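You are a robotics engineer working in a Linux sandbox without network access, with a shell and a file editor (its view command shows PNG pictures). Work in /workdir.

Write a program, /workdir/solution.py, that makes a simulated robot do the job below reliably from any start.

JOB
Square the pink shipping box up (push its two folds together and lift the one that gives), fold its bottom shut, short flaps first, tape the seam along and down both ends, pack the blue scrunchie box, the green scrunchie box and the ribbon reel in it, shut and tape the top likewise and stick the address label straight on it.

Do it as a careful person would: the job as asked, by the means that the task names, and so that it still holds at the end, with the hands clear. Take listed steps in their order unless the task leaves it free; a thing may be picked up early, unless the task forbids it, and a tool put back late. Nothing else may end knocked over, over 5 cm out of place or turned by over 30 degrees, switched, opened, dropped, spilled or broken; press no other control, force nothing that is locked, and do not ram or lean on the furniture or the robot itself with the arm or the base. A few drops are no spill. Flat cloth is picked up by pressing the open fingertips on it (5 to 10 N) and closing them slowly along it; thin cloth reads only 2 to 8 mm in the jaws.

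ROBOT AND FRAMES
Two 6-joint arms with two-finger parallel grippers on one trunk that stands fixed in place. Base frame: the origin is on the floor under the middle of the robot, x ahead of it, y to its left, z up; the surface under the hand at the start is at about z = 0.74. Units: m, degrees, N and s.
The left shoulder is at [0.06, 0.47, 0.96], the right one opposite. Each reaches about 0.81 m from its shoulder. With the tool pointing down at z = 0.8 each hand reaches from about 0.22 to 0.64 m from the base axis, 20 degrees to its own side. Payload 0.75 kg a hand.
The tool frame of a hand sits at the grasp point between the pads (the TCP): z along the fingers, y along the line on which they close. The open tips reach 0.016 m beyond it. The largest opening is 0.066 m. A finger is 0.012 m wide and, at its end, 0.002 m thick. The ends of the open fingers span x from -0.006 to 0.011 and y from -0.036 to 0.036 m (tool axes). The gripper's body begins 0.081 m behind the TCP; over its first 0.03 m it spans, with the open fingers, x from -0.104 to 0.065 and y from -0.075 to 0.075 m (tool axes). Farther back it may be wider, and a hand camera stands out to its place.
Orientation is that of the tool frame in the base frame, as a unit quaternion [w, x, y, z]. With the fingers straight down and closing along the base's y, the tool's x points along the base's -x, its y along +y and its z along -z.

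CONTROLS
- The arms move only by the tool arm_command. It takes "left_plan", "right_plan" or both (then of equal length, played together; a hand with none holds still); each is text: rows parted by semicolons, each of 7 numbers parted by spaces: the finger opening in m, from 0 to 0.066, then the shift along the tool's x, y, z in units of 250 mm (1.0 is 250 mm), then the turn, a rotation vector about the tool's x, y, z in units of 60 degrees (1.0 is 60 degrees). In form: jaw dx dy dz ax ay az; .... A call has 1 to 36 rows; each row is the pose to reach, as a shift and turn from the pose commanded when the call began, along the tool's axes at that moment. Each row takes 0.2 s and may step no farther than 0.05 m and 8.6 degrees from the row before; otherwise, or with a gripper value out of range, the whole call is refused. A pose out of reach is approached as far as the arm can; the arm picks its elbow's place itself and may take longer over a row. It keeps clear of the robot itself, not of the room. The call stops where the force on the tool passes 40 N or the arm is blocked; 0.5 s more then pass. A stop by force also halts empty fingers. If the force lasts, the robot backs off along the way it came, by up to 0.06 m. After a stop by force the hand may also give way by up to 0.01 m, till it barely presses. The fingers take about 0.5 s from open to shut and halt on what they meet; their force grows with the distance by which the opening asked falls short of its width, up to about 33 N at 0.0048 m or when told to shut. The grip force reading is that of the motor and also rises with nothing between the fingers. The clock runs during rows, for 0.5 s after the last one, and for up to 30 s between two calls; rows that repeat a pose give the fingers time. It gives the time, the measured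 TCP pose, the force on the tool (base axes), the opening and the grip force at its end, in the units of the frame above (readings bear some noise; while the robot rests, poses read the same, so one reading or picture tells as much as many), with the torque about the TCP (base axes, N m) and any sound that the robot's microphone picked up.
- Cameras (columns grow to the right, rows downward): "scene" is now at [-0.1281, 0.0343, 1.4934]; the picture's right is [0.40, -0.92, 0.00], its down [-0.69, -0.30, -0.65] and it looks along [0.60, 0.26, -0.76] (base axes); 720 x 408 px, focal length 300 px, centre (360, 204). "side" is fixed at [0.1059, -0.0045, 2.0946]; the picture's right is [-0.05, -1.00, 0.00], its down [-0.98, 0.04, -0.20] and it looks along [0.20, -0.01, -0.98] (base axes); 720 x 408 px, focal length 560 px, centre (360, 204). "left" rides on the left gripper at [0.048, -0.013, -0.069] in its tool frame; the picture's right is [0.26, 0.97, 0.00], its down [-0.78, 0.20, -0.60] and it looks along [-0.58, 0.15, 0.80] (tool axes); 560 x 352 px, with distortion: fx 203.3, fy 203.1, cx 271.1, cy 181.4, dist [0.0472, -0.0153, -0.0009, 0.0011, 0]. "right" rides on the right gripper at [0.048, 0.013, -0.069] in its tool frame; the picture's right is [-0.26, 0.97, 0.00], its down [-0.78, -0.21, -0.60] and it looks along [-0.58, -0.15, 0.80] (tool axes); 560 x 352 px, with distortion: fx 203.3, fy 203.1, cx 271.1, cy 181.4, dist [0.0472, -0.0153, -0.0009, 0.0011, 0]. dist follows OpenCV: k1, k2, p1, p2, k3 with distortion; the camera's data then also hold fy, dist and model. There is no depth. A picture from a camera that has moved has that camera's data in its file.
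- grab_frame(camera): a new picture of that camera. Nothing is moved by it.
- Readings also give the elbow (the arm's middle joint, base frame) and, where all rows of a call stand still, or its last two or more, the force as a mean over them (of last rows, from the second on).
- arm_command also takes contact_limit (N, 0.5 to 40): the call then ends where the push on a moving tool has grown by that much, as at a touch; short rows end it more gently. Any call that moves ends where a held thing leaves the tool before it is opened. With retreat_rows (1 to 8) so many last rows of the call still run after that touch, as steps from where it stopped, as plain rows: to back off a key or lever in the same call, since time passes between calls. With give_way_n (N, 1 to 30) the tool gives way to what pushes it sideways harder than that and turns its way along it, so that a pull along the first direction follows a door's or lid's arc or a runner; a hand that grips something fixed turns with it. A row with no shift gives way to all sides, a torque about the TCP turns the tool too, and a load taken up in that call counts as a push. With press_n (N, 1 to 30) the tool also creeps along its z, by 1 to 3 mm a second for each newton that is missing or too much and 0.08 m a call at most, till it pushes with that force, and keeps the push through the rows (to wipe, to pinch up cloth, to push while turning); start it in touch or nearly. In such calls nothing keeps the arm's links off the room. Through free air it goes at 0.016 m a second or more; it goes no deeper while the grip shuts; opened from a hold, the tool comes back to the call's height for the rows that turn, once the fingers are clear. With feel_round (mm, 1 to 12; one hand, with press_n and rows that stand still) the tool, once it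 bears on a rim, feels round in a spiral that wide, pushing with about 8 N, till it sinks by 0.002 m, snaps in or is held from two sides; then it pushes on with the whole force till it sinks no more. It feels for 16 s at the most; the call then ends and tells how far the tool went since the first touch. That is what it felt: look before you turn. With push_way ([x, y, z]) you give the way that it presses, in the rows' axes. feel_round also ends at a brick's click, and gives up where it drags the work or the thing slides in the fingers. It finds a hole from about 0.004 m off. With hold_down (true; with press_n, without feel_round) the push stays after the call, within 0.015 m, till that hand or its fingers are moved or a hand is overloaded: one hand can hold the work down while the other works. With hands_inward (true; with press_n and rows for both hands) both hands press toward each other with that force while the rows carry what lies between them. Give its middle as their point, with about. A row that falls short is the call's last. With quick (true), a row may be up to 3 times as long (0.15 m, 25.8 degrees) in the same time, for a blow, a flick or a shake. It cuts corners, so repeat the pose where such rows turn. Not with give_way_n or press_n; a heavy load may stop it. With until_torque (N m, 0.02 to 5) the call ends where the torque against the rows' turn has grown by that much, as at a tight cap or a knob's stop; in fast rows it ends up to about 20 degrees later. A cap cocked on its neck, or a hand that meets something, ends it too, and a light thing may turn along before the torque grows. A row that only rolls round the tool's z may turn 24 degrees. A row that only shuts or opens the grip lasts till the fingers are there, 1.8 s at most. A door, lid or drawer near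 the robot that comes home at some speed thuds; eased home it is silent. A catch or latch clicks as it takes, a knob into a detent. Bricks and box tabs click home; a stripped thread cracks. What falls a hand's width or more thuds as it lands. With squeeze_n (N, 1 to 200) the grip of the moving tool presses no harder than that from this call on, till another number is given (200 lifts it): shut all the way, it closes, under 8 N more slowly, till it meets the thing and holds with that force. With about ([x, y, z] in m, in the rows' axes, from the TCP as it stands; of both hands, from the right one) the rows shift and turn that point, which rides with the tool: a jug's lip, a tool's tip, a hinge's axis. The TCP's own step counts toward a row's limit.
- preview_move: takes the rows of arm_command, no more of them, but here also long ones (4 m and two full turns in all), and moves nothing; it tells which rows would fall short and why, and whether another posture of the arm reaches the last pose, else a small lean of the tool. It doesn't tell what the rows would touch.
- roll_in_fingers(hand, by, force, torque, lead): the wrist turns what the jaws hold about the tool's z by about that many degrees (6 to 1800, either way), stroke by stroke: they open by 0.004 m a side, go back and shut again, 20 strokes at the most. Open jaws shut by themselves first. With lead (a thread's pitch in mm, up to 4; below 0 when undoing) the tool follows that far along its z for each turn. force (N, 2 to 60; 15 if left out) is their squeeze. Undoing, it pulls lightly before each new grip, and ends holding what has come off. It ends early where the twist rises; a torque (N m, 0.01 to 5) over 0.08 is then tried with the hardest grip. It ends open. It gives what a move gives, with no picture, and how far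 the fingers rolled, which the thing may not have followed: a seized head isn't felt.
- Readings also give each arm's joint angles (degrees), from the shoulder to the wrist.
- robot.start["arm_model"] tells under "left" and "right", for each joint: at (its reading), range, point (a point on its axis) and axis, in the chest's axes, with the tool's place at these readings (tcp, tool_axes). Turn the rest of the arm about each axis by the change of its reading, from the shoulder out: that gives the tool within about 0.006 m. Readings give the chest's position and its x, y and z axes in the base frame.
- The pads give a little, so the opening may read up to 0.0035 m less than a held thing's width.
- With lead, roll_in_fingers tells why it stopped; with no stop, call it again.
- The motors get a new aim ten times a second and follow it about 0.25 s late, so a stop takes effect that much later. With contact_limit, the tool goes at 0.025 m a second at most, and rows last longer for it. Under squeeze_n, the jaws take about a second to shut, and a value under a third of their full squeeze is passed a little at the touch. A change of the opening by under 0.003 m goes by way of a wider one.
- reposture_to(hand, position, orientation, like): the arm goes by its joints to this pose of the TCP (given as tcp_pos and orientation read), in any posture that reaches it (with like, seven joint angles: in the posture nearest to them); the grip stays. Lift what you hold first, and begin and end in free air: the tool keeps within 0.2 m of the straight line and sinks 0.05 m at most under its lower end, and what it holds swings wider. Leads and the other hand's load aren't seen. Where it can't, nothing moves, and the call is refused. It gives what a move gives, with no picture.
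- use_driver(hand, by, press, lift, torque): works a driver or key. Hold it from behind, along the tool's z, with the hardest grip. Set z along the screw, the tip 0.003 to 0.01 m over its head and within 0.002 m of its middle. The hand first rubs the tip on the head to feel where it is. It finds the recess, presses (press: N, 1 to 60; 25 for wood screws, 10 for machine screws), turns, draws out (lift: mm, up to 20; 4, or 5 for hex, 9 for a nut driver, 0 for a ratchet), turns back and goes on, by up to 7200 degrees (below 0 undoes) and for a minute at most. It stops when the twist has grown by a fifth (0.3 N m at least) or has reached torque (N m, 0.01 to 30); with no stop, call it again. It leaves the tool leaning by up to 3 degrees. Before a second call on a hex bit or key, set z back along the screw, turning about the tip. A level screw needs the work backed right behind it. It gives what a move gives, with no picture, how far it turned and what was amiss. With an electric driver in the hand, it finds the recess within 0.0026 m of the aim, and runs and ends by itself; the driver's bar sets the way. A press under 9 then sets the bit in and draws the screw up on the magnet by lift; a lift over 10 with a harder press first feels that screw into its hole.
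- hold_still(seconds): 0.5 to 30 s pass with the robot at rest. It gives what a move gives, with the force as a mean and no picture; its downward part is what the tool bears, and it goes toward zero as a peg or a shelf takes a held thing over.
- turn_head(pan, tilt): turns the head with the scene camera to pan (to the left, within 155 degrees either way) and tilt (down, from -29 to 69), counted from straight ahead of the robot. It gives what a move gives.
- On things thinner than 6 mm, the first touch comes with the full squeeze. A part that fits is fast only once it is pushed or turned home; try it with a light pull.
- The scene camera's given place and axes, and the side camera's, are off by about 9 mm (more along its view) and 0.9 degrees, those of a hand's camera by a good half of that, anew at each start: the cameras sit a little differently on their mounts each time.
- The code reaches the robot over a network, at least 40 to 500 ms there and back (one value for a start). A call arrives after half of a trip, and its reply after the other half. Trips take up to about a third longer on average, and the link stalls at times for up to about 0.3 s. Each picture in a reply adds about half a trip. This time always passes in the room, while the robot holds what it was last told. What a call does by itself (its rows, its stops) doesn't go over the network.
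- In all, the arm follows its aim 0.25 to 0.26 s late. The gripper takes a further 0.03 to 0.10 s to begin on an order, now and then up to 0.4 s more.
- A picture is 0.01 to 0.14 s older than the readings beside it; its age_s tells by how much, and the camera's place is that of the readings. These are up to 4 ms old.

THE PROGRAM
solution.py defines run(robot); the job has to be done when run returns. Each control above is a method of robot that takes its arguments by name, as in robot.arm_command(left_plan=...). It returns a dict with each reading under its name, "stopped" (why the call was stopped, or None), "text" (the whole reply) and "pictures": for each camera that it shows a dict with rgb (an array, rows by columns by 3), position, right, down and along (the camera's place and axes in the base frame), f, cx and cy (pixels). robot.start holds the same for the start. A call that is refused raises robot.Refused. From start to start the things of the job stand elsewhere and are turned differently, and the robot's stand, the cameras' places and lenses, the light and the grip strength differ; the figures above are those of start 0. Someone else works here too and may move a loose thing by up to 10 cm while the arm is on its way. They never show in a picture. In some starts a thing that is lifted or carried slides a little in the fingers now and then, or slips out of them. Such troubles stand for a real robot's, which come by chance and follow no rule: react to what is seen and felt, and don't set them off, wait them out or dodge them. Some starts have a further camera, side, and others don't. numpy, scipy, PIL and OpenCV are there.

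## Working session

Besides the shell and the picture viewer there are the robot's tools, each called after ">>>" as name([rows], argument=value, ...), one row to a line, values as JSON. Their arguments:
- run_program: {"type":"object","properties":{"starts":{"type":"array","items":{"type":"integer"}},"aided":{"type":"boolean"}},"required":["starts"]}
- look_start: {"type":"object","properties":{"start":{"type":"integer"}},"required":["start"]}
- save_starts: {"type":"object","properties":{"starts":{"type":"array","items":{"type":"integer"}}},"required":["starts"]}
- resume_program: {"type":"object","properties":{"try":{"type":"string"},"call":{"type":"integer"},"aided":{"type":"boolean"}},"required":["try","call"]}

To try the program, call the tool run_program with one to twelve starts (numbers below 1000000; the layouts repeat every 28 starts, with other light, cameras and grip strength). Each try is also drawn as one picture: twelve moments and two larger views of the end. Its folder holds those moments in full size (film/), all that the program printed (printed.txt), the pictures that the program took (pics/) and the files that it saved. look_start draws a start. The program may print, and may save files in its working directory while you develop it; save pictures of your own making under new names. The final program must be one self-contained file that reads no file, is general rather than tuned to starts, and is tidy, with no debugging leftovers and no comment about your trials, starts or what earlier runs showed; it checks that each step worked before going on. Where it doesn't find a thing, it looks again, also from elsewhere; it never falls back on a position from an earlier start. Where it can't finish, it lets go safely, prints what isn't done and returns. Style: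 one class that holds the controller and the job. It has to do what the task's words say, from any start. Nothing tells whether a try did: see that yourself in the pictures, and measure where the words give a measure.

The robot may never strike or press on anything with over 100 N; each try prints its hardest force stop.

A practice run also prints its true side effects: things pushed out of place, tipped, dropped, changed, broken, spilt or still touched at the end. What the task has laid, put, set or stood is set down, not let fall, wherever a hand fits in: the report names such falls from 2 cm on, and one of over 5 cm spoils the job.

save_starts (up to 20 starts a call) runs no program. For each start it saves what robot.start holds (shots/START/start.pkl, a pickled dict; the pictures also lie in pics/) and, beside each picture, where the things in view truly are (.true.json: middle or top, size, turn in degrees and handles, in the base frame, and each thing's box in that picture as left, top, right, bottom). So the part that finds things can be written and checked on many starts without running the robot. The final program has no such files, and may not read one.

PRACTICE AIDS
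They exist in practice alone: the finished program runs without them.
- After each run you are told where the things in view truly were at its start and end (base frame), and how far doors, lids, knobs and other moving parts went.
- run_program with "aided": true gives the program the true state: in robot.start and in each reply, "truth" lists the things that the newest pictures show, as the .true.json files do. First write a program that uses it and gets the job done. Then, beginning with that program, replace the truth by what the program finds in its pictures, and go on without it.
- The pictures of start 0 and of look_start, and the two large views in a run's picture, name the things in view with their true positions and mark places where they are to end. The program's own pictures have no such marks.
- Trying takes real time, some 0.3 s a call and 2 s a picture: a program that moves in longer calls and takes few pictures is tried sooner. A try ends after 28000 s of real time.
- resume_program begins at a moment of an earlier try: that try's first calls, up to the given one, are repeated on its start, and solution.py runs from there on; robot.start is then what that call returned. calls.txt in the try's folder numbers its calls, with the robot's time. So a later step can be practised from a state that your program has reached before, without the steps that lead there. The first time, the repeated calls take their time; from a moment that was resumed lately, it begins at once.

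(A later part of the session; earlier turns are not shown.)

>>> run_program(starts=[198,280,310,317,319,320,323,324,325,326,327,328], aided=true)

```text
start 198: the program ran to its end; ended at 1079 s after 445 calls; force stops 0; side effects: none; picture: runs/097_start198/film.png
truly, at the start (base frame, m): pink shipping box middle [0.406, -0.26, 0.742], turned -112.0 degrees; scrunchie box middle [0.311, 0.069, 0.757], turned 95.0 degrees; pink shipping box inside top [0.367, -0.244, 0.818], turned -112.0 degrees; scrunchie box middle [0.482, -0.093, 0.757], turned 5.0 degrees; ribbon reel middle [0.419, 0.077, 0.753], turned 59.0 degrees; address label middle [0.508, 0.072, 0.816], turned -115.0 degrees; pink shipping box left wall middle [0.417, -0.232, 0.748], turned to 2.0 degrees (shut 90.0, open 0.0); pink shipping box left top flap middle [0.493, -0.263, 0.748], turned to 0.0 degrees (shut 90.0, open 0.0); pink shipping box front top flap middle [0.486, -0.292, 0.742], turned to 0.0 degrees (shut 90.0, open 0.0); pink shipping box back wall middle [0.349, -0.399, 0.751], turned to 178.0 degrees (shut 90.0, open 0.0); pink shipping box back top flap middle [0.429, -0.431, 0.751], turned to 0.0 degrees (shut 90.0, open 0.0); pink shipping box left bottom flap middle [0.341, -0.201, 0.748], turned to 0.0 degrees (shut 90.0, open 0.0); pink shipping box front bottom flap middle [0.326, -0.227, 0.742], turned to 0.0 degrees (shut 90.0, open 0.0); pink shipping box back bottom flap middle [0.269, -0.366, 0.751], turned to 0.0 degrees (shut 90.0, open 0.0); label feeder middle [0.556, 0.05, 0.777], turned -115.0 degrees; red tape gun middle [0.426, -0.597, 0.769], turned 11.0 degrees
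truly, at the end (base frame, m): pink shipping box middle [0.422, -0.171, 0.79], turned -65.0 degrees; scrunchie box middle [0.384, -0.238, 0.764], turned -156.0 degrees; pink shipping box inside top [0.353, -0.204, 0.748], turned -65.0 degrees; scrunchie box middle [0.349, -0.168, 0.764], turned -155.0 degrees; ribbon reel middle [0.377, -0.192, 0.794], turned 144.0 degrees; address label middle [0.328, -0.217, 0.84], turned -156.0 degrees; pink shipping box right top flap middle [0.382, -0.266, 0.834], turned to 89.9 degrees (shut 90.0, open 0.0); pink shipping box back top flap middle [0.318, -0.221, 0.838], turned to 90.2 degrees (shut 90.0, open 0.0); pink shipping box right wall middle [0.398, -0.301, 0.79], turned to 89.8 degrees (shut 90.0, open 0.0); pink shipping box back wall middle [0.283, -0.237, 0.79], turned to 90.2 degrees (shut 90.0, open 0.0); pink shipping box front top flap middle [0.387, -0.187, 0.838], turned to 90.2 degrees (shut 90.0, open 0.0); yellow rag middle [0.544, 0.458, 0.863], its own corners [[0.454, 0.53, 0.863], [0.472, 0.373, 0.863], [0.628, 0.388, 0.866], [0.611, 0.544, 0.863]], 100% lying open; pink shipping box left top flap middle [0.323, -0.142, 0.834], turned to 89.9 degrees (shut 90.0, open 0.0); pink shipping box back bottom flap middle [0.318, -0.221, 0.742], turned to 90.0 degrees (shut 90.0, open 0.0); red tape gun middle [0.431, -0.593, 0.769], turned 11.0 degrees; pink shipping box front bottom flap middle [0.387, -0.187, 0.742], turned to 90.0 degrees (shut 90.0, open 0.0)
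truly, parts that move: pink shipping box left wall turns from 90 (shut) to 0 (open) degrees: 2 at the start, 2 to 135 on the way, 89.8 at the end; pink shipping box left top flap turns from 90 (shut) to 0 (open) degrees: 0 at the start, -0.3 to 123.8 on the way, 89.9 at the end; pink shipping box front top flap turns from 90 (shut) to 0 (open) degrees: 0 at the start, 0 to 90.3 on the way, 90.2 at the end; pink shipping box back wall turns from 90 (shut) to 0 (open) degrees: 178 at the start, 45 to 178 on the way, 90.2 at the end; pink shipping box back top flap turns from 90 (shut) to 0 (open) degrees: 0 at the start, -2 to 90.3 on the way, 90.2 at the end; pink shipping box left bottom flap turns from 90 (shut) to 0 (open) degrees: 0 at the start, -0.9 to 130 on the way, 89.7 at the end; pink shipping box front bottom flap turns from 90 (shut) to 0 (open) degrees: 0 at the start, -1.2 to 90.3 on the way, 90 at the end; pink shipping box back bottom flap turns from 90 (shut) to 0 (open) degrees: 0 at the start, -8.4 to 90.3 on the way, 90 at the end
Try 1: no tape is seen on the left end.
Try 2: the tape tore on the way.

start 280: the program ran to its end; ended at 879 s after 349 calls; force stops 0; side effects: none; picture: runs/097_start280/film.png
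truly, at the start (base frame, m): pink shipping box middle [0.386, -0.09, 0.742], turned -88.0 degrees; scrunchie box middle [0.313, 0.212, 0.757], turned 85.0 degrees; pink shipping box inside top [0.344, -0.091, 0.818], turned -88.0 degrees; scrunchie box middle [0.499, 0.237, 0.757], turned 128.0 degrees; ribbon reel middle [0.44, 0.104, 0.753], turned -57.0 degrees; address label middle [0.59, 0.163, 0.816], turned -96.0 degrees; pink shipping box left bottom flap middle [0.302, -0.063, 0.748], turned to 0.0 degrees (shut 90.0, open 0.0); pink shipping box left wall middle [0.385, -0.06, 0.748], turned to 2.0 degrees (shut 90.0, open 0.0); pink shipping box front bottom flap middle [0.299, -0.093, 0.742], turned to 0.0 degrees (shut 90.0, open 0.0); pink shipping box left top flap middle [0.467, -0.057, 0.748], turned to 0.0 degrees (shut 90.0, open 0.0); pink shipping box back bottom flap middle [0.305, -0.243, 0.751], turned to 0.0 degrees (shut 90.0, open 0.0); pink shipping box back wall middle [0.391, -0.239, 0.751], turned to 178.0 degrees (shut 90.0, open 0.0); pink shipping box front top flap middle [0.472, -0.087, 0.742], turned to 0.0 degrees (shut 90.0, open 0.0); pink shipping box back top flap middle [0.477, -0.236, 0.751], turned to 0.0 degrees (shut 90.0, open 0.0); label feeder middle [0.643, 0.157, 0.777], turned -96.0 degrees; red tape gun middle [0.424, -0.445, 0.769], turned 8.0 degrees
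truly, at the end (base frame, m): pink shipping box middle [0.411, -0.173, 0.79], turned -67.0 degrees; scrunchie box middle [0.377, -0.236, 0.764], turned -157.0 degrees; scrunchie box middle [0.347, -0.163, 0.764], turned -158.0 degrees; ribbon reel middle [0.374, -0.192, 0.794], turned 4.0 degrees; address label middle [0.315, -0.217, 0.84], turned -157.0 degrees; pink shipping box right top flap middle [0.366, -0.268, 0.834], turned to 89.9 degrees (shut 90.0, open 0.0); pink shipping box back top flap middle [0.306, -0.221, 0.838], turned to 90.2 degrees (shut 90.0, open 0.0); pink shipping box right wall middle [0.382, -0.303, 0.79], turned to 88.6 degrees (shut 90.0, open 0.0); pink shipping box back wall middle [0.27, -0.236, 0.79], turned to 91.4 degrees (shut 90.0, open 0.0); pink shipping box front top flap middle [0.375, -0.188, 0.838], turned to 90.2 degrees (shut 90.0, open 0.0); red tape gun middle [0.428, -0.447, 0.769], turned 9.0 degrees; pink shipping box left top flap middle [0.315, -0.141, 0.834], turned to 89.9 degrees (shut 90.0, open 0.0); pink shipping box back bottom flap middle [0.306, -0.221, 0.742], turned to 90.0 degrees (shut 90.0, open 0.0); pink shipping box front bottom flap middle [0.375, -0.188, 0.742], turned to 90.0 degrees (shut 90.0, open 0.0); pink shipping box left wall middle [0.299, -0.106, 0.79], turned to 88.6 degrees (shut 90.0, open 0.0); small gear middle [0.367, -0.672, 0.762], turned -90.0 degrees
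truly, parts that move: pink shipping box left bottom flap turns from 90 (shut) to 0 (open) degrees: 0 at the start, 0 to 139.9 on the way, 89.7 at the end; pink shipping box left wall turns from 90 (shut) to 0 (open) degrees: 2 at the start, 2 to 135 on the way, 88.6 at the end; pink shipping box front bottom flap turns from 90 (shut) to 0 (open) degrees: 0 at the start, -0.4 to 90.3 on the way, 90 at the end; pink shipping box left top flap turns from 90 (shut) to 0 (open) degrees: 0 at the start, -0.4 to 129.9 on the way, 89.9 at the end; pink shipping box back bottom flap turns from 90 (shut) to 0 (open) degrees: 0 at the start, -10.2 to 90.3 on the way, 90 at the end; pink shipping box back wall turns from 90 (shut) to 0 (open) degrees: 178 at the start, 45 to 178 on the way, 91.4 at the end; pink shipping box front top flap turns from 90 (shut) to 0 (open) degrees: 0 at the start, -0.3 to 90.3 on the way, 90.2 at the end; pink shipping box back top flap turns from 90 (shut) to 0 (open) degrees: 0 at the start, -5.2 to 90.3 on the way, 90.2 at the end
Try 1: the fingers missed a long flap.

start 310: the program ran to its end; ended at 217 s after 101 calls; force stops 0; side effects: none; picture: runs/097_start310/film.png
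truly, at the start (base frame, m): pink shipping box middle [0.406, -0.26, 0.742], turned -112.0 degrees; scrunchie box middle [0.311, 0.069, 0.757], turned 95.0 degrees; pink shipping box inside top [0.367, -0.244, 0.818], turned -112.0 degrees; scrunchie box middle [0.482, -0.093, 0.757], turned 5.0 degrees; ribbon reel middle [0.419, 0.078, 0.753], turned 59.0 degrees; address label middle [0.508, 0.072, 0.816], turned -115.0 degrees; pink shipping box left wall middle [0.417, -0.232, 0.748], turned to 2.0 degrees (shut 90.0, open 0.0); pink shipping box left bottom flap middle [0.341, -0.201, 0.748], turned to 0.0 degrees (shut 90.0, open 0.0); pink shipping box front bottom flap middle [0.326, -0.227, 0.742], turned to 0.0 degrees (shut 90.0, open 0.0); pink shipping box left top flap middle [0.493, -0.263, 0.748], turned to 0.0 degrees (shut 90.0, open 0.0); pink shipping box front top flap middle [0.486, -0.292, 0.742], turned to 0.0 degrees (shut 90.0, open 0.0); pink shipping box back wall middle [0.349, -0.399, 0.751], turned to 178.0 degrees (shut 90.0, open 0.0); pink shipping box back bottom flap middle [0.269, -0.366, 0.751], turned to 0.0 degrees (shut 90.0, open 0.0); pink shipping box back top flap middle [0.429, -0.431, 0.751], turned to 0.0 degrees (shut 90.0, open 0.0); label feeder middle [0.556, 0.05, 0.777], turned -115.0 degrees; red tape gun middle [0.426, -0.597, 0.769], turned 11.0 degrees
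truly, at the end (base frame, m): pink shipping box middle [0.358, -0.119, 0.742], turned -74.0 degrees; scrunchie box middle [0.335, 0.12, 0.757], turned 89.0 degrees; pink shipping box inside top [0.318, -0.131, 0.818], turned -74.0 degrees; scrunchie box middle [0.258, 0.126, 0.757], turned 90.0 degrees; ribbon reel middle [0.419, 0.078, 0.753], turned 59.0 degrees; address label middle [0.508, 0.072, 0.816], turned -115.0 degrees; pink shipping box back bottom flap middle [0.316, -0.287, 0.751], turned to 0.0 degrees (shut 90.0, open 0.0); yellow rag middle [0.543, 0.458, 0.863], its own corners [[0.454, 0.53, 0.863], [0.472, 0.373, 0.863], [0.628, 0.388, 0.866], [0.611, 0.544, 0.863]], 100% lying open; pink shipping box back wall middle [0.399, -0.263, 0.751], turned to 178.0 degrees (shut 90.0, open 0.0); red tape gun middle [0.426, -0.597, 0.769], turned 11.0 degrees; pink shipping box back top flap middle [0.482, -0.24, 0.751], turned to 0.0 degrees (shut 90.0, open 0.0); pink shipping box front bottom flap middle [0.275, -0.143, 0.742], turned to 0.1 degrees (shut 90.0, open 0.0); pink shipping box left bottom flap middle [0.271, -0.113, 0.748], turned to 0.0 degrees (shut 90.0, open 0.0)
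truly, parts that move: pink shipping box left wall turns from 90 (shut) to 0 (open) degrees: 2 at the start, 2 to 2 on the way, 2 at the end; pink shipping box left bottom flap turns from 90 (shut) to 0 (open) degrees: 0 at the start, 0 to 0 on the way, 0 at the end; pink shipping box front bottom flap turns from 90 (shut) to 0 (open) degrees: 0 at the start, 0 to 0.1 on the way, 0.1 at the end; pink shipping box left top flap turns from 90 (shut) to 0 (open) degrees: 0 at the start, 0 to 0 on the way, 0 at the end; pink shipping box front top flap turns from 90 (shut) to 0 (open) degrees: 0 at the start, 0 to 0.1 on the way, 0.1 at the end; pink shipping box back wall turns from 90 (shut) to 0 (open) degrees: 178 at the start, 178 to 178 on the way, 178 at the end; pink shipping box back bottom flap turns from 90 (shut) to 0 (open) degrees: 0 at the start, 0 to 0 on the way, 0 at the end; pink shipping box back top flap turns from 90 (shut) to 0 (open) degrees: 0 at the start, 0 to 0 on the way, 0 at the end
Try 1: the flat box is no longer where it was.
Try 2: the flat box is no longer where it was.
Try 3: the flat box is no longer where it was.

start 317: the program ran to its end; ended at 1012 s after 375 calls; force stops 0; side effects: none; picture: runs/097_start317/film.png
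truly, at the start (base frame, m): pink shipping box middle [0.36, -0.153, 0.742], turned -82.0 degrees; scrunchie box middle [0.282, 0.148, 0.757], turned -79.0 degrees; pink shipping box inside top [0.319, -0.159, 0.818], turned -82.0 degrees; scrunchie box middle [0.376, 0.165, 0.757], turned -84.0 degrees; ribbon reel middle [0.404, 0.048, 0.753], turned 36.0 degrees; address label middle [0.577, 0.107, 0.816], turned -62.0 degrees; pink shipping box left wall middle [0.356, -0.123, 0.748], turned to 2.0 degrees (shut 90.0, open 0.0); pink shipping box left top flap middle [0.438, -0.112, 0.748], turned to 0.0 degrees (shut 90.0, open 0.0); pink shipping box front top flap middle [0.446, -0.141, 0.742], turned to 0.0 degrees (shut 90.0, open 0.0); pink shipping box left bottom flap middle [0.274, -0.134, 0.748], turned to 0.0 degrees (shut 90.0, open 0.0); pink shipping box front bottom flap middle [0.275, -0.165, 0.742], turned to 0.0 degrees (shut 90.0, open 0.0); pink shipping box back wall middle [0.381, -0.301, 0.751], turned to 178.0 degrees (shut 90.0, open 0.0); pink shipping box back top flap middle [0.466, -0.289, 0.751], turned to 0.0 degrees (shut 90.0, open 0.0); pink shipping box back bottom flap middle [0.295, -0.313, 0.751], turned to 0.0 degrees (shut 90.0, open 0.0); label feeder middle [0.623, 0.132, 0.777], turned -62.0 degrees; red tape gun middle [0.416, -0.496, 0.769], turned 19.0 degrees
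truly, at the end (base frame, m): pink shipping box middle [0.424, -0.17, 0.79], turned -65.0 degrees; scrunchie box middle [0.386, -0.241, 0.764], turned -154.0 degrees; pink shipping box inside top [0.354, -0.202, 0.748], turned -65.0 degrees; scrunchie box middle [0.357, -0.175, 0.763], turned 25.0 degrees; ribbon reel middle [0.38, -0.194, 0.794], turned 142.0 degrees; address label middle [0.325, -0.212, 0.841], turned -157.0 degrees; pink shipping box right top flap middle [0.383, -0.267, 0.834], turned to 90.0 degrees (shut 90.0, open 0.0); pink shipping box back top flap middle [0.321, -0.222, 0.838], turned to 90.3 degrees (shut 90.0, open 0.0); pink shipping box right wall middle [0.4, -0.301, 0.79], turned to 88.4 degrees (shut 90.0, open 0.0); pink shipping box back wall middle [0.286, -0.238, 0.79], turned to 91.6 degrees (shut 90.0, open 0.0); pink shipping box front top flap middle [0.39, -0.186, 0.838], turned to 90.2 degrees (shut 90.0, open 0.0); red tape gun middle [0.419, -0.497, 0.769], turned 20.0 degrees; pink shipping box left top flap middle [0.327, -0.141, 0.834], turned to 90.0 degrees (shut 90.0, open 0.0); pink shipping box back bottom flap middle [0.321, -0.222, 0.742], turned to 90.0 degrees (shut 90.0, open 0.0); yellow rag middle [0.544, 0.558, 0.863], its own corners [[0.454, 0.63, 0.863], [0.472, 0.473, 0.863], [0.628, 0.488, 0.866], [0.611, 0.644, 0.863]], 100% lying open; pink shipping box left wall middle [0.31, -0.107, 0.79], turned to 88.4 degrees (shut 90.0, open 0.0)
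truly, parts that move: pink shipping box left wall turns from 90 (shut) to 0 (open) degrees: 2 at the start, 2 to 135 on the way, 88.4 at the end; pink shipping box left top flap turns from 90 (shut) to 0 (open) degrees: 0 at the start, -0.5 to 126.2 on the way, 90 at the end; pink shipping box front top flap turns from 90 (shut) to 0 (open) degrees: 0 at the start, 0 to 90.3 on the way, 90.2 at the end; pink shipping box left bottom flap turns from 90 (shut) to 0 (open) degrees: 0 at the start, 0 to 135.3 on the way, 89.7 at the end; pink shipping box front bottom flap turns from 90 (shut) to 0 (open) degrees: 0 at the start, -0.5 to 90.3 on the way, 90 at the end; pink shipping box back wall turns from 90 (shut) to 0 (open) degrees: 178 at the start, 45 to 178 on the way, 91.6 at the end; pink shipping box back top flap turns from 90 (shut) to 0 (open) degrees: 0 at the start, -2.2 to 90.3 on the way, 90.3 at the end; pink shipping box back bottom flap turns from 90 (shut) to 0 (open) degrees: 0 at the start, -10.8 to 90.3 on the way, 90 at the end
Try 1: no tape is seen on the seam.

start 319: the program ran to its end; ended at 254 s after 112 calls; force stops 0; side effects: none; picture: runs/097_start319/film.png
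truly, at the start (base frame, m): pink shipping box middle [0.421, -0.162, 0.742], turned -90.0 degrees; scrunchie box middle [0.285, 0.004, 0.757], turned -149.0 degrees; pink shipping box inside top [0.379, -0.162, 0.818], turned -90.0 degrees; scrunchie box middle [0.295, 0.177, 0.757], turned -127.0 degrees; ribbon reel middle [0.416, 0.067, 0.753], turned 90.0 degrees; address label middle [0.555, 0.15, 0.816], turned -98.0 degrees; pink shipping box back bottom flap middle [0.334, -0.312, 0.751], turned to 0.0 degrees (shut 90.0, open 0.0); pink shipping box front bottom flap middle [0.334, -0.162, 0.742], turned to 0.0 degrees (shut 90.0, open 0.0); pink shipping box left bottom flap middle [0.338, -0.132, 0.748], turned to 0.0 degrees (shut 90.0, open 0.0); pink shipping box back wall middle [0.421, -0.312, 0.751], turned to 178.0 degrees (shut 90.0, open 0.0); pink shipping box left wall middle [0.421, -0.132, 0.748], turned to 2.0 degrees (shut 90.0, open 0.0); pink shipping box back top flap middle [0.507, -0.312, 0.751], turned to 0.0 degrees (shut 90.0, open 0.0); pink shipping box front top flap middle [0.507, -0.163, 0.742], turned to 0.0 degrees (shut 90.0, open 0.0); pink shipping box left top flap middle [0.503, -0.132, 0.748], turned to 0.0 degrees (shut 90.0, open 0.0); label feeder middle [0.608, 0.142, 0.777], turned -98.0 degrees; red tape gun middle [0.362, -0.497, 0.769], turned 14.0 degrees
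truly, at the end (base frame, m): pink shipping box middle [0.364, -0.092, 0.742], turned -73.0 degrees; scrunchie box middle [0.384, 0.214, 0.757], turned 88.0 degrees; pink shipping box inside top [0.324, -0.105, 0.818], turned -73.0 degrees; scrunchie box middle [0.295, 0.177, 0.757], turned -127.0 degrees; ribbon reel middle [0.254, 0.256, 0.753], turned 10.0 degrees; address label middle [0.555, 0.15, 0.816], turned -98.0 degrees; red tape gun middle [0.362, -0.497, 0.769], turned 14.0 degrees; pink shipping box back bottom flap middle [0.327, -0.261, 0.751], turned to 0.0 degrees (shut 90.0, open 0.0); yellow rag middle [0.494, 0.558, 0.863], its own corners [[0.404, 0.63, 0.863], [0.422, 0.473, 0.863], [0.578, 0.488, 0.866], [0.561, 0.644, 0.863]], 100% lying open; pink shipping box back wall middle [0.409, -0.235, 0.751], turned to 178.0 degrees (shut 90.0, open 0.0); pink shipping box front bottom flap middle [0.282, -0.118, 0.742], turned to 0.1 degrees (shut 90.0, open 0.0); pink shipping box back top flap middle [0.492, -0.209, 0.751], turned to 0.0 degrees (shut 90.0, open 0.0)
truly, parts that move: pink shipping box back bottom flap turns from 90 (shut) to 0 (open) degrees: 0 at the start, 0 to 0 on the way, 0 at the end; pink shipping box front bottom flap turns from 90 (shut) to 0 (open) degrees: 0 at the start, 0 to 0.1 on the way, 0.1 at the end; pink shipping box left bottom flap turns from 90 (shut) to 0 (open) degrees: 0 at the start, 0 to 0 on the way, 0 at the end; pink shipping box back wall turns from 90 (shut) to 0 (open) degrees: 178 at the start, 178 to 178 on the way, 178 at the end; pink shipping box left wall turns from 90 (shut) to 0 (open) degrees: 2 at the start, 2 to 2.1 on the way, 2 at the end; pink shipping box back top flap turns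 from 90 (shut) to 0 (open) degrees: 0 at the start, 0 to 0 on the way, 0 at the end; pink shipping box front top flap turns from 90 (shut) to 0 (open) degrees: 0 at the start, 0 to 0.1 on the way, 0.1 at the end; pink shipping box left top flap turns from 90 (shut) to 0 (open) degrees: 0 at the start, 0 to 0 on the way, 0 at the end
Try 1: the flat box's fold does not give.
Try 2: the flat box is no longer where it was.
Try 3: the flat box's fold does not give.

start 320: the program ran to its end; ended at 847 s after 336 calls; force stops 0; side effects: none; picture: runs/097_start320/film.png
truly, at the start (base frame, m): pink shipping box middle [0.367, -0.193, 0.742], turned -90.0 degrees; scrunchie box middle [0.247, 0.112, 0.757], turned -87.0 degrees; pink shipping box inside top [0.325, -0.193, 0.818], turned -90.0 degrees; scrunchie box middle [0.331, 0.188, 0.757], turned 89.0 degrees; ribbon reel middle [0.528, -0.097, 0.753], turned 179.0 degrees; address label middle [0.53, 0.082, 0.816], turned -90.0 degrees; label feeder middle [0.583, 0.082, 0.777], turned -90.0 degrees; pink shipping box left wall middle [0.367, -0.163, 0.748], turned to 2.0 degrees (shut 90.0, open 0.0); pink shipping box left bottom flap middle [0.285, -0.163, 0.748], turned to 0.0 degrees (shut 90.0, open 0.0); pink shipping box front bottom flap middle [0.281, -0.193, 0.742], turned to 0.0 degrees (shut 90.0, open 0.0); pink shipping box back wall middle [0.367, -0.343, 0.751], turned to 178.0 degrees (shut 90.0, open 0.0); pink shipping box left top flap middle [0.449, -0.163, 0.748], turned to 0.0 degrees (shut 90.0, open 0.0); pink shipping box front top flap middle [0.453, -0.193, 0.742], turned to 0.0 degrees (shut 90.0, open 0.0); pink shipping box back bottom flap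 middle [0.281, -0.343, 0.751], turned to 0.0 degrees (shut 90.0, open 0.0); pink shipping box back top flap middle [0.453, -0.343, 0.751], turned to 0.0 degrees (shut 90.0, open 0.0); desk lamp middle [0.651, 0.38, 1.088], turned -90.0 degrees
truly, at the end (base frame, m): pink shipping box middle [0.422, -0.169, 0.79], turned -67.0 degrees; scrunchie box middle [0.383, -0.239, 0.764], turned 25.0 degrees; pink shipping box inside top [0.351, -0.198, 0.748], turned -67.0 degrees; scrunchie box middle [0.357, -0.171, 0.763], turned -157.0 degrees; ribbon reel middle [0.379, -0.192, 0.794], turned 43.0 degrees; address label middle [0.323, -0.21, 0.841], turned -158.0 degrees; pink shipping box right top flap middle [0.377, -0.264, 0.834], turned to 89.9 degrees (shut 90.0, open 0.0); pink shipping box back top flap middle [0.317, -0.218, 0.838], turned to 90.2 degrees (shut 90.0, open 0.0); pink shipping box right wall middle [0.393, -0.299, 0.79], turned to 88.1 degrees (shut 90.0, open 0.0); yellow rag middle [0.494, 0.508, 0.863], its own corners [[0.404, 0.58, 0.863], [0.422, 0.423, 0.863], [0.578, 0.438, 0.866], [0.561, 0.594, 0.863]], 100% lying open; pink shipping box back wall middle [0.282, -0.232, 0.79], turned to 91.9 degrees (shut 90.0, open 0.0); pink shipping box front top flap middle [0.387, -0.183, 0.838], turned to 90.2 degrees (shut 90.0, open 0.0); pink shipping box left top flap middle [0.326, -0.137, 0.834], turned to 89.9 degrees (shut 90.0, open 0.0); red tape gun middle [0.394, -0.57, 0.769], turned 11.0 degrees; pink shipping box back bottom flap middle [0.317, -0.218, 0.742], turned to 90.0 degrees (shut 90.0, open 0.0); pink shipping box front bottom flap middle [0.387, -0.183, 0.742], turned to 90.0 degrees (shut 90.0, open 0.0)
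truly, parts that move: pink shipping box left wall turns from 90 (shut) to 0 (open) degrees: 2 at the start, 2 to 135 on the way, 88.1 at the end; pink shipping box left bottom flap turns from 90 (shut) to 0 (open) degrees: 0 at the start, -0.1 to 143.7 on the way, 89.7 at the end; pink shipping box front bottom flap turns from 90 (shut) to 0 (open) degrees: 0 at the start, -0.3 to 90.3 on the way, 90 at the end; pink shipping box back wall turns from 90 (shut) to 0 (open) degrees: 178 at the start, 45 to 178 on the way, 91.9 at the end; pink shipping box left top flap turns from 90 (shut) to 0 (open) degrees: 0 at the start, -0.4 to 127.5 on the way, 89.9 at the end; pink shipping box front top flap turns from 90 (shut) to 0 (open) degrees: 0 at the start, -0.8 to 90.3 on the way, 90.2 at the end; pink shipping box back bottom flap turns from 90 (shut) to 0 (open) degrees: 0 at the start, -10.3 to 90.3 on the way, 90 at the end; pink shipping box back top flap turns from 90 (shut) to 0 (open) degrees: 0 at the start, -1.7 to 90.3 on the way, 90.2 at the end

start 323: the program ran to its end; ended at 886 s after 341 calls; force stops 0; side effects: none; picture: runs/097_start323/film.png
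truly, at the start (base frame, m): pink shipping box middle [0.486, -0.214, 0.742], turned -89.0 degrees; scrunchie box middle [0.42, 0.028, 0.757], turned -144.0 degrees; pink shipping box inside top [0.444, -0.215, 0.818], turned -89.0 degrees; scrunchie box middle [0.37, 0.162, 0.757], turned 27.0 degrees; ribbon reel middle [0.556, -0.025, 0.753], turned -27.0 degrees; address label middle [0.53, 0.12, 0.816], turned -78.0 degrees; pink shipping box left bottom flap middle [0.404, -0.186, 0.748], turned to 0.0 degrees (shut 90.0, open 0.0); pink shipping box front bottom flap middle [0.4, -0.216, 0.742], turned to 0.0 degrees (shut 90.0, open 0.0); label feeder middle [0.582, 0.13, 0.777], turned -78.0 degrees; pink shipping box left wall middle [0.486, -0.184, 0.748], turned to 2.0 degrees (shut 90.0, open 0.0); pink shipping box back bottom flap middle [0.403, -0.366, 0.751], turned to 0.0 degrees (shut 90.0, open 0.0); pink shipping box left top flap middle [0.568, -0.183, 0.748], turned to 0.0 degrees (shut 90.0, open 0.0); pink shipping box back wall middle [0.489, -0.364, 0.751], turned to 178.0 degrees (shut 90.0, open 0.0); pink shipping box front top flap middle [0.573, -0.213, 0.742], turned to 0.0 degrees (shut 90.0, open 0.0)
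truly, at the end (base frame, m): pink shipping box middle [0.418, -0.169, 0.79], turned -66.0 degrees; scrunchie box middle [0.386, -0.237, 0.764], turned -156.0 degrees; ribbon reel middle [0.378, -0.192, 0.794], turned -124.0 degrees; address label middle [0.321, -0.215, 0.84], turned -154.0 degrees; pink shipping box right top flap middle [0.376, -0.265, 0.834], turned to 89.9 degrees (shut 90.0, open 0.0); pink shipping box back top flap middle [0.313, -0.219, 0.838], turned to 90.2 degrees (shut 90.0, open 0.0); pink shipping box right wall middle [0.392, -0.299, 0.79], turned to 88.7 degrees (shut 90.0, open 0.0); pink shipping box back wall middle [0.279, -0.235, 0.79], turned to 91.3 degrees (shut 90.0, open 0.0); pink shipping box front top flap middle [0.383, -0.185, 0.838], turned to 90.2 degrees (shut 90.0, open 0.0); pink shipping box left top flap middle [0.321, -0.139, 0.834], turned to 89.9 degrees (shut 90.0, open 0.0); pink shipping box back bottom flap middle [0.313, -0.219, 0.742], turned to 90.0 degrees (shut 90.0, open 0.0); red tape gun middle [0.47, -0.539, 0.769], turned 9.0 degrees; yellow rag middle [0.594, 0.508, 0.863], its own corners [[0.504, 0.58, 0.863], [0.522, 0.423, 0.863], [0.678, 0.438, 0.866], [0.661, 0.594, 0.863]], 100% lying open; pink shipping box front bottom flap middle [0.383, -0.185, 0.742], turned to 90.0 degrees (shut 90.0, open 0.0); pink shipping box left wall middle [0.304, -0.104, 0.79], turned to 88.7 degrees (shut 90.0, open 0.0); pink shipping box left bottom flap middle [0.321, -0.139, 0.745], turned to 89.7 degrees (shut 90.0, open 0.0)
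truly, parts that move: pink shipping box left bottom flap turns from 90 (shut) to 0 (open) degrees: 0 at the start, -0.2 to 139.8 on the way, 89.7 at the end; pink shipping box front bottom flap turns from 90 (shut) to 0 (open) degrees: 0 at the start, -0.4 to 90.3 on the way, 90 at the end; pink shipping box left wall turns from 90 (shut) to 0 (open) degrees: 2 at the start, 2 to 135 on the way, 88.7 at the end; pink shipping box back bottom flap turns from 90 (shut) to 0 (open) degrees: 0 at the start, -10.7 to 90.3 on the way, 90 at the end; pink shipping box left top flap turns from 90 (shut) to 0 (open) degrees: 0 at the start, -0.5 to 129.3 on the way, 89.9 at the end; pink shipping box back wall turns from 90 (shut) to 0 (open) degrees: 178 at the start, 45 to 178 on the way, 91.3 at the end; pink shipping box front top flap turns from 90 (shut) to 0 (open) degrees: 0 at the start, 0 to 90.3 on the way, 90.2 at the end; pink shipping box back top flap turns from 90 (shut) to 0 (open) degrees: 0 at the start, -1.4 to 90.3 on the way, 90.2 at the end

start 324: the program ran to its end; ended at 1047 s after 394 calls; force stops 0; side effects: none; picture: runs/097_start324/film.png
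truly, at the start (base frame, m): pink shipping box middle [0.385, -0.291, 0.742], turned -82.0 degrees; scrunchie box middle [0.358, 0.086, 0.757], turned -165.0 degrees; pink shipping box inside top [0.344, -0.297, 0.818], turned -82.0 degrees; scrunchie box middle [0.452, -0.058, 0.757], turned -103.0 degrees; ribbon reel middle [0.303, -0.107, 0.753], turned 104.0 degrees; address label middle [0.545, 0.022, 0.816], turned -71.0 degrees; pink shipping box back bottom flap middle [0.321, -0.451, 0.751], turned to 0.0 degrees (shut 90.0, open 0.0); pink shipping box front bottom flap middle [0.3, -0.303, 0.742], turned to 0.0 degrees (shut 90.0, open 0.0); label feeder middle [0.596, 0.039, 0.777], turned -71.0 degrees; pink shipping box left bottom flap middle [0.299, -0.273, 0.748], turned to 0.0 degrees (shut 90.0, open 0.0); pink shipping box back wall middle [0.407, -0.439, 0.751], turned to 178.0 degrees (shut 90.0, open 0.0); pink shipping box left wall middle [0.381, -0.261, 0.748], turned to 2.0 degrees (shut 90.0, open 0.0); pink shipping box back top flap middle [0.492, -0.427, 0.751], turned to 0.0 degrees (shut 90.0, open 0.0); pink shipping box left top flap middle [0.463, -0.249, 0.748], turned to 0.0 degrees (shut 90.0, open 0.0); pink shipping box front top flap middle [0.471, -0.279, 0.742], turned to 0.0 degrees (shut 90.0, open 0.0); red tape gun middle [0.473, -0.603, 0.769], turned 17.0 degrees
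truly, at the end (base frame, m): pink shipping box middle [0.426, -0.169, 0.79], turned -67.0 degrees; scrunchie box middle [0.39, -0.241, 0.764], turned -157.0 degrees; pink shipping box inside top [0.356, -0.2, 0.748], turned -67.0 degrees; scrunchie box middle [0.359, -0.172, 0.764], turned 22.0 degrees; ribbon reel middle [0.378, -0.194, 0.794], turned 129.0 degrees; address label middle [0.326, -0.212, 0.84], turned -155.0 degrees; pink shipping box right top flap middle [0.383, -0.265, 0.834], turned to 89.9 degrees (shut 90.0, open 0.0); pink shipping box back top flap middle [0.322, -0.219, 0.838], turned to 90.2 degrees (shut 90.0, open 0.0); pink shipping box right wall middle [0.399, -0.3, 0.79], turned to 88.2 degrees (shut 90.0, open 0.0); pink shipping box back wall middle [0.287, -0.234, 0.79], turned to 91.8 degrees (shut 90.0, open 0.0); pink shipping box front top flap middle [0.391, -0.184, 0.838], turned to 90.2 degrees (shut 90.0, open 0.0); yellow rag middle [0.543, 0.458, 0.863], its own corners [[0.454, 0.53, 0.863], [0.472, 0.373, 0.863], [0.628, 0.388, 0.866], [0.611, 0.544, 0.863]], 100% lying open; pink shipping box left top flap middle [0.33, -0.138, 0.834], turned to 89.9 degrees (shut 90.0, open 0.0); pink shipping box back bottom flap middle [0.322, -0.219, 0.742], turned to 90.0 degrees (shut 90.0, open 0.0); pink shipping box front bottom flap middle [0.391, -0.184, 0.742], turned to 90.0 degrees (shut 90.0, open 0.0); pink shipping box left wall middle [0.314, -0.104, 0.79], turned to 88.2 degrees (shut 90.0, open 0.0)
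truly, parts that move: pink shipping box back bottom flap turns from 90 (shut) to 0 (open) degrees: 0 at the start, -10.2 to 90.3 on the way, 90 at the end; pink shipping box front bottom flap turns from 90 (shut) to 0 (open) degrees: 0 at the start, -0.3 to 90.3 on the way, 90 at the end; pink shipping box left bottom flap turns from 90 (shut) to 0 (open) degrees: 0 at the start, -0.1 to 129.6 on the way, 89.7 at the end; pink shipping box back wall turns from 90 (shut) to 0 (open) degrees: 178 at the start, 45 to 178 on the way, 91.8 at the end; pink shipping box left wall turns from 90 (shut) to 0 (open) degrees: 2 at the start, 2 to 135 on the way, 88.2 at the end; pink shipping box back top flap turns from 90 (shut) to 0 (open) degrees: 0 at the start, -2.3 to 90.3 on the way, 90.2 at the end; pink shipping box left top flap turns from 90 (shut) to 0 (open) degrees: 0 at the start, -0.3 to 127.3 on the way, 89.9 at the end; pink shipping box front top flap turns from 90 (shut) to 0 (open) degrees: 0 at the start, -0.3 to 90.3 on the way, 90.2 at the end
Try 1: the green box did not stay in the left hand, or it met something.
Try 1: the fingers missed the reel.

start 325: the program ran to its end; ended at 833 s after 336 calls; force stops 0; side effects: none; picture: runs/097_start325/film.png
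truly, at the start (base frame, m): scrunchie box middle [0.312, -0.004, 0.757], turned -23.0 degrees; pink shipping box inside top [0.382, -0.185, 0.818], turned -93.0 degrees; scrunchie box middle [0.398, 0.157, 0.757], turned -98.0 degrees; ribbon reel middle [0.431, 0.001, 0.753], turned 152.0 degrees; address label middle [0.554, 0.082, 0.816], turned -82.0 degrees; pink shipping box left bottom flap middle [0.343, -0.153, 0.748], turned to 0.0 degrees (shut 90.0, open 0.0); pink shipping box front bottom flap middle [0.338, -0.183, 0.742], turned to 0.0 degrees (shut 90.0, open 0.0); pink shipping box left wall middle [0.426, -0.157, 0.748], turned to 2.0 degrees (shut 90.0, open 0.0); pink shipping box back bottom flap middle [0.33, -0.332, 0.751], turned to 0.0 degrees (shut 90.0, open 0.0); pink shipping box back wall middle [0.416, -0.337, 0.751], turned to 178.0 degrees (shut 90.0, open 0.0); pink shipping box left top flap middle [0.508, -0.161, 0.748], turned to 0.0 degrees (shut 90.0, open 0.0); pink shipping box front top flap middle [0.51, -0.192, 0.742], turned to 0.0 degrees (shut 90.0, open 0.0); pink shipping box back top flap middle [0.502, -0.341, 0.751], turned to 0.0 degrees (shut 90.0, open 0.0); label feeder middle [0.607, 0.089, 0.777], turned -82.0 degrees
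truly, at the end (base frame, m): pink shipping box middle [0.42, -0.166, 0.79], turned -65.0 degrees; scrunchie box middle [0.386, -0.231, 0.764], turned -154.0 degrees; pink shipping box inside top [0.351, -0.198, 0.748], turned -65.0 degrees; scrunchie box middle [0.353, -0.167, 0.764], turned 25.0 degrees; ribbon reel middle [0.376, -0.189, 0.794], turned 115.0 degrees; address label middle [0.326, -0.213, 0.84], turned -155.0 degrees; pink shipping box right top flap middle [0.38, -0.261, 0.834], turned to 89.9 degrees (shut 90.0, open 0.0); pink shipping box back top flap middle [0.316, -0.216, 0.838], turned to 90.2 degrees (shut 90.0, open 0.0); pink shipping box right wall middle [0.397, -0.296, 0.79], turned to 89.5 degrees (shut 90.0, open 0.0); yellow rag middle [0.494, 0.508, 0.863], its own corners [[0.404, 0.58, 0.863], [0.422, 0.423, 0.863], [0.578, 0.438, 0.866], [0.561, 0.594, 0.863]], 100% lying open; pink shipping box back wall middle [0.282, -0.232, 0.79], turned to 90.5 degrees (shut 90.0, open 0.0); pink shipping box front top flap middle [0.386, -0.182, 0.838], turned to 90.2 degrees (shut 90.0, open 0.0); red tape gun middle [0.392, -0.528, 0.769], turned 18.0 degrees; pink shipping box left top flap middle [0.322, -0.137, 0.834], turned to 89.9 degrees (shut 90.0, open 0.0); pink shipping box back bottom flap middle [0.316, -0.216, 0.742], turned to 90.0 degrees (shut 90.0, open 0.0); pink shipping box front bottom flap middle [0.386, -0.182, 0.742], turned to 90.0 degrees (shut 90.0, open 0.0)
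truly, parts that move: pink shipping box left bottom flap turns from 90 (shut) to 0 (open) degrees: 0 at the start, -0.2 to 139.4 on the way, 89.7 at the end; pink shipping box front bottom flap turns from 90 (shut) to 0 (open) degrees: 0 at the start, -0.3 to 90.3 on the way, 90 at the end; pink shipping box left wall turns from 90 (shut) to 0 (open) degrees: 2 at the start, 2 to 135 on the way, 89.5 at the end; pink shipping box back bottom flap turns from 90 (shut) to 0 (open) degrees: 0 at the start, -10.6 to 90.3 on the way, 90 at the end; pink shipping box back wall turns from 90 (shut) to 0 (open) degrees: 178 at the start, 45 to 178 on the way, 90.5 at the end; pink shipping box left top flap turns from 90 (shut) to 0 (open) degrees: 0 at the start, -0.5 to 125.9 on the way, 89.9 at the end; pink shipping box front top flap turns from 90 (shut) to 0 (open) degrees: 0 at the start, -0.7 to 90.3 on the way, 90.2 at the end; pink shipping box back top flap turns from 90 (shut) to 0 (open) degrees: 0 at the start, -2 to 90.3 on the way, 90.2 at the end

start 326: the program ran to its end; ended at 912 s after 335 calls; force stops 0; side effects: none; picture: runs/097_start326/film.png
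truly, at the start (base frame, m): scrunchie box middle [0.304, 0.035, 0.757], turned 113.0 degrees; pink shipping box inside top [0.28, -0.174, 0.818], turned -78.0 degrees; scrunchie box middle [0.353, 0.165, 0.757], turned -82.0 degrees; ribbon reel middle [0.48, -0.039, 0.753], turned 158.0 degrees; address label middle [0.465, 0.149, 0.816], turned -88.0 degrees; label feeder middle [0.518, 0.152, 0.777], turned -88.0 degrees; pink shipping box back top flap middle [0.438, -0.292, 0.751], turned to 0.0 degrees (shut 90.0, open 0.0); pink shipping box back wall middle [0.354, -0.311, 0.751], turned to 178.0 degrees (shut 90.0, open 0.0); pink shipping box front top flap middle [0.406, -0.146, 0.742], turned to 0.0 degrees (shut 90.0, open 0.0); pink shipping box left top flap middle [0.395, -0.118, 0.748], turned to 0.0 degrees (shut 90.0, open 0.0); pink shipping box left wall middle [0.315, -0.135, 0.748], turned to 2.0 degrees (shut 90.0, open 0.0); pink shipping box back bottom flap middle [0.269, -0.33, 0.751], turned to 0.0 degrees (shut 90.0, open 0.0); shipping box leaflet middle [0.666, -0.226, 0.873], turned -84.0 degrees; pink shipping box front bottom flap middle [0.237, -0.183, 0.742], turned to 0.0 degrees (shut 90.0, open 0.0); pink shipping box left bottom flap middle [0.234, -0.153, 0.748], turned to 0.0 degrees (shut 90.0, open 0.0); red tape gun middle [0.455, -0.547, 0.769], turned 6.0 degrees
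truly, at the end (base frame, m): pink shipping box middle [0.426, -0.175, 0.79], turned -67.0 degrees; scrunchie box middle [0.385, -0.243, 0.764], turned -160.0 degrees; pink shipping box inside top [0.355, -0.205, 0.748], turned -67.0 degrees; scrunchie box middle [0.356, -0.169, 0.764], turned 21.0 degrees; ribbon reel middle [0.381, -0.196, 0.794], turned 100.0 degrees; address label middle [0.327, -0.219, 0.84], turned -157.0 degrees; pink shipping box right top flap middle [0.382, -0.27, 0.834], turned to 90.0 degrees (shut 90.0, open 0.0); pink shipping box back top flap middle [0.32, -0.223, 0.838], turned to 90.3 degrees (shut 90.0, open 0.0); pink shipping box right wall middle [0.397, -0.305, 0.79], turned to 89.1 degrees (shut 90.0, open 0.0); pink shipping box back wall middle [0.285, -0.238, 0.79], turned to 90.9 degrees (shut 90.0, open 0.0); yellow rag middle [0.493, 0.508, 0.863], its own corners [[0.404, 0.58, 0.863], [0.422, 0.423, 0.863], [0.578, 0.438, 0.866], [0.561, 0.594, 0.863]], 100% lying open; pink shipping box front top flap middle [0.391, -0.19, 0.838], turned to 90.2 degrees (shut 90.0, open 0.0); pink shipping box left top flap middle [0.329, -0.143, 0.834], turned to 90.0 degrees (shut 90.0, open 0.0); pink shipping box back bottom flap middle [0.32, -0.223, 0.742], turned to 90.0 degrees (shut 90.0, open 0.0); red tape gun middle [0.455, -0.547, 0.769], turned 7.0 degrees; pink shipping box front bottom flap middle [0.391, -0.19, 0.742], turned to 90.0 degrees (shut 90.0, open 0.0)
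truly, parts that move: pink shipping box back top flap turns from 90 (shut) to 0 (open) degrees: 0 at the start, -2.7 to 90.3 on the way, 90.3 at the end; pink shipping box back wall turns from 90 (shut) to 0 (open) degrees: 178 at the start, 45 to 178 on the way, 90.9 at the end; pink shipping box front top flap turns from 90 (shut) to 0 (open) degrees: 0 at the start, -0.2 to 90.3 on the way, 90.2 at the end; pink shipping box left top flap turns from 90 (shut) to 0 (open) degrees: 0 at the start, -0.5 to 130.4 on the way, 90 at the end; pink shipping box left wall turns from 90 (shut) to 0 (open) degrees: 2 at the start, 2 to 135 on the way, 89.1 at the end; pink shipping box back bottom flap turns from 90 (shut) to 0 (open) degrees: 0 at the start, -11.3 to 90.3 on the way, 90 at the end; pink shipping box front bottom flap turns from 90 (shut) to 0 (open) degrees: 0 at the start, -0.9 to 90.3 on the way, 90 at the end; pink shipping box left bottom flap turns from 90 (shut) to 0 (open) degrees: 0 at the start, -0.3 to 140.2 on the way, 89.7 at the end

start 327: the program ran to its end; ended at 974 s after 344 calls; force stops 0; side effects: none; picture: runs/097_start327/film.png
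truly, at the start (base frame, m): pink shipping box middle [0.36, -0.148, 0.742], turned -97.0 degrees; scrunchie box middle [0.392, 0.038, 0.757], turned -133.0 degrees; pink shipping box inside top [0.318, -0.143, 0.818], turned -97.0 degrees; scrunchie box middle [0.253, 0.071, 0.757], turned 71.0 degrees; ribbon reel middle [0.502, 0.051, 0.753], turned 166.0 degrees; address label middle [0.401, 0.175, 0.816], turned -71.0 degrees; pink shipping box left wall middle [0.364, -0.119, 0.748], turned to 2.0 degrees (shut 90.0, open 0.0); pink shipping box left top flap middle [0.446, -0.129, 0.748], turned to 0.0 degrees (shut 90.0, open 0.0); pink shipping box front top flap middle [0.446, -0.16, 0.742], turned to 0.0 degrees (shut 90.0, open 0.0); pink shipping box left bottom flap middle [0.282, -0.108, 0.748], turned to 0.0 degrees (shut 90.0, open 0.0); pink shipping box front bottom flap middle [0.274, -0.137, 0.742], turned to 0.0 degrees (shut 90.0, open 0.0); pink shipping box back wall middle [0.341, -0.297, 0.751], turned to 178.0 degrees (shut 90.0, open 0.0); pink shipping box back top flap middle [0.426, -0.308, 0.751], turned to 0.0 degrees (shut 90.0, open 0.0); pink shipping box back bottom flap middle [0.255, -0.286, 0.751], turned to 0.0 degrees (shut 90.0, open 0.0); label feeder middle [0.451, 0.193, 0.777], turned -71.0 degrees; shipping box leaflet middle [0.666, -0.182, 0.873], turned -86.0 degrees
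truly, at the end (base frame, m): pink shipping box middle [0.423, -0.174, 0.79], turned -65.0 degrees; scrunchie box middle [0.381, -0.245, 0.764], turned -155.0 degrees; pink shipping box inside top [0.353, -0.206, 0.748], turned -65.0 degrees; scrunchie box middle [0.349, -0.173, 0.764], turned -157.0 degrees; ribbon reel middle [0.38, -0.198, 0.794], turned 150.0 degrees; address label middle [0.327, -0.221, 0.84], turned -155.0 degrees; pink shipping box right top flap middle [0.382, -0.272, 0.834], turned to 90.0 degrees (shut 90.0, open 0.0); pink shipping box back top flap middle [0.321, -0.228, 0.838], turned to 90.3 degrees (shut 90.0, open 0.0); pink shipping box back wall middle [0.286, -0.244, 0.79], turned to 92.1 degrees (shut 90.0, open 0.0); pink shipping box right wall middle [0.4, -0.306, 0.79], turned to 87.9 degrees (shut 90.0, open 0.0); yellow rag middle [0.444, 0.558, 0.863], its own corners [[0.354, 0.63, 0.863], [0.372, 0.473, 0.863], [0.528, 0.488, 0.866], [0.511, 0.644, 0.863]], 100% lying open; pink shipping box front top flap middle [0.388, -0.19, 0.838], turned to 90.2 degrees (shut 90.0, open 0.0); red tape gun middle [0.405, -0.512, 0.769], turned 9.0 degrees; pink shipping box left top flap middle [0.326, -0.146, 0.834], turned to 90.0 degrees (shut 90.0, open 0.0); pink shipping box back bottom flap middle [0.321, -0.228, 0.742], turned to 90.0 degrees (shut 90.0, open 0.0); label feeder middle [0.451, 0.193, 0.777], turned -71.0 degrees
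truly, parts that move: pink shipping box left wall turns from 90 (shut) to 0 (open) degrees: 2 at the start, 2 to 135 on the way, 87.9 at the end; pink shipping box left top flap turns from 90 (shut) to 0 (open) degrees: 0 at the start, -0.3 to 126.6 on the way, 90 at the end; pink shipping box front top flap turns from 90 (shut) to 0 (open) degrees: 0 at the start, 0 to 90.3 on the way, 90.2 at the end; pink shipping box left bottom flap turns from 90 (shut) to 0 (open) degrees: 0 at the start, -0.1 to 137.9 on the way, 89.7 at the end; pink shipping box front bottom flap turns from 90 (shut) to 0 (open) degrees: 0 at the start, -0.4 to 90.3 on the way, 90 at the end; pink shipping box back wall turns from 90 (shut) to 0 (open) degrees: 178 at the start, 45 to 178 on the way, 92.1 at the end; pink shipping box back top flap turns from 90 (shut) to 0 (open) degrees: 0 at the start, -1.7 to 90.3 on the way, 90.3 at the end; pink shipping box back bottom flap turns from 90 (shut) to 0 (open) degrees: 0 at the start, -10 to 90.3 on the way, 90 at the end

start 328: the program ran to its end; ended at 853 s after 343 calls; force stops 0; side effects: none; picture: runs/097_start328/film.png
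truly, at the start (base frame, m): scrunchie box middle [0.513, 0.282, 0.757], turned 178.0 degrees; pink shipping box inside top [0.315, -0.134, 0.818], turned -65.0 degrees; scrunchie box middle [0.328, 0.097, 0.757], turned 159.0 degrees; ribbon reel middle [0.3, 0.257, 0.753], turned -58.0 degrees; address label middle [0.489, 0.17, 0.816], turned -93.0 degrees; pink shipping box left wall middle [0.34, -0.089, 0.748], turned to 2.0 degrees (shut 90.0, open 0.0); pink shipping box left top flap middle [0.415, -0.054, 0.748], turned to 0.0 degrees (shut 90.0, open 0.0); pink shipping box left bottom flap middle [0.265, -0.124, 0.748], turned to 0.0 degrees (shut 90.0, open 0.0); pink shipping box front top flap middle [0.431, -0.079, 0.742], turned to 0.0 degrees (shut 90.0, open 0.0); label feeder middle [0.542, 0.167, 0.777], turned -93.0 degrees; pink shipping box front bottom flap middle [0.275, -0.152, 0.742], turned to 0.0 degrees (shut 90.0, open 0.0); pink shipping box back wall middle [0.416, -0.252, 0.751], turned to 178.0 degrees (shut 90.0, open 0.0); pink shipping box back top flap middle [0.495, -0.215, 0.751], turned to 0.0 degrees (shut 90.0, open 0.0); pink shipping box back bottom flap middle [0.338, -0.288, 0.751], turned to 0.0 degrees (shut 90.0, open 0.0); shipping box leaflet middle [0.682, -0.132, 0.873], turned -89.0 degrees; desk lamp middle [0.651, 0.48, 1.088], turned -90.0 degrees
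truly, at the end (base frame, m): pink shipping box middle [0.418, -0.161, 0.79], turned -65.0 degrees; scrunchie box middle [0.386, -0.23, 0.764], turned -150.0 degrees; scrunchie box middle [0.351, -0.164, 0.764], turned -154.0 degrees; ribbon reel middle [0.377, -0.186, 0.794], turned 66.0 degrees; address label middle [0.321, -0.201, 0.84], turned -156.0 degrees; pink shipping box right top flap middle [0.377, -0.257, 0.834], turned to 89.9 degrees (shut 90.0, open 0.0); pink shipping box back top flap middle [0.315, -0.212, 0.838], turned to 90.2 degrees (shut 90.0, open 0.0); pink shipping box right wall middle [0.394, -0.291, 0.79], turned to 89.0 degrees (shut 90.0, open 0.0); pink shipping box back wall middle [0.28, -0.228, 0.79], turned to 91.0 degrees (shut 90.0, open 0.0); red tape gun middle [0.403, -0.441, 0.769], turned 15.0 degrees; pink shipping box front top flap middle [0.384, -0.177, 0.838], turned to 90.2 degrees (shut 90.0, open 0.0); pink shipping box left top flap middle [0.321, -0.132, 0.834], turned to 89.9 degrees (shut 90.0, open 0.0); pink shipping box back bottom flap middle [0.315, -0.212, 0.742], turned to 90.0 degrees (shut 90.0, open 0.0); yellow rag middle [0.494, 0.608, 0.863], its own corners [[0.404, 0.68, 0.863], [0.422, 0.523, 0.863], [0.578, 0.538, 0.866], [0.561, 0.694, 0.863]], 100% lying open; small gear middle [0.317, -0.672, 0.762], turned -90.0 degrees; pink shipping box front bottom flap middle [0.384, -0.177, 0.742], turned to 90.0 degrees (shut 90.0, open 0.0)
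truly, parts that move: pink shipping box left wall turns from 90 (shut) to 0 (open) degrees: 2 at the start, 2 to 135 on the way, 89 at the end; pink shipping box left top flap turns from 90 (shut) to 0 (open) degrees: 0 at the start, -0.6 to 129.4 on the way, 89.9 at the end; pink shipping box left bottom flap turns from 90 (shut) to 0 (open) degrees: 0 at the start, -0.2 to 137.8 on the way, 89.7 at the end; pink shipping box front top flap turns from 90 (shut) to 0 (open) degrees: 0 at the start, 0 to 90.3 on the way, 90.2 at the end; pink shipping box front bottom flap turns from 90 (shut) to 0 (open) degrees: 0 at the start, -0.9 to 90.3 on the way, 90 at the end; pink shipping box back wall turns from 90 (shut) to 0 (open) degrees: 178 at the start, 45 to 178 on the way, 91 at the end; pink shipping box back top flap turns from 90 (shut) to 0 (open) degrees: 0 at the start, -1.6 to 90.3 on the way, 90.2 at the end; pink shipping box back bottom flap turns from 90 (shut) to 0 (open) degrees: 0 at the start, -10.5 to 90.3 on the way, 90 at the end
```

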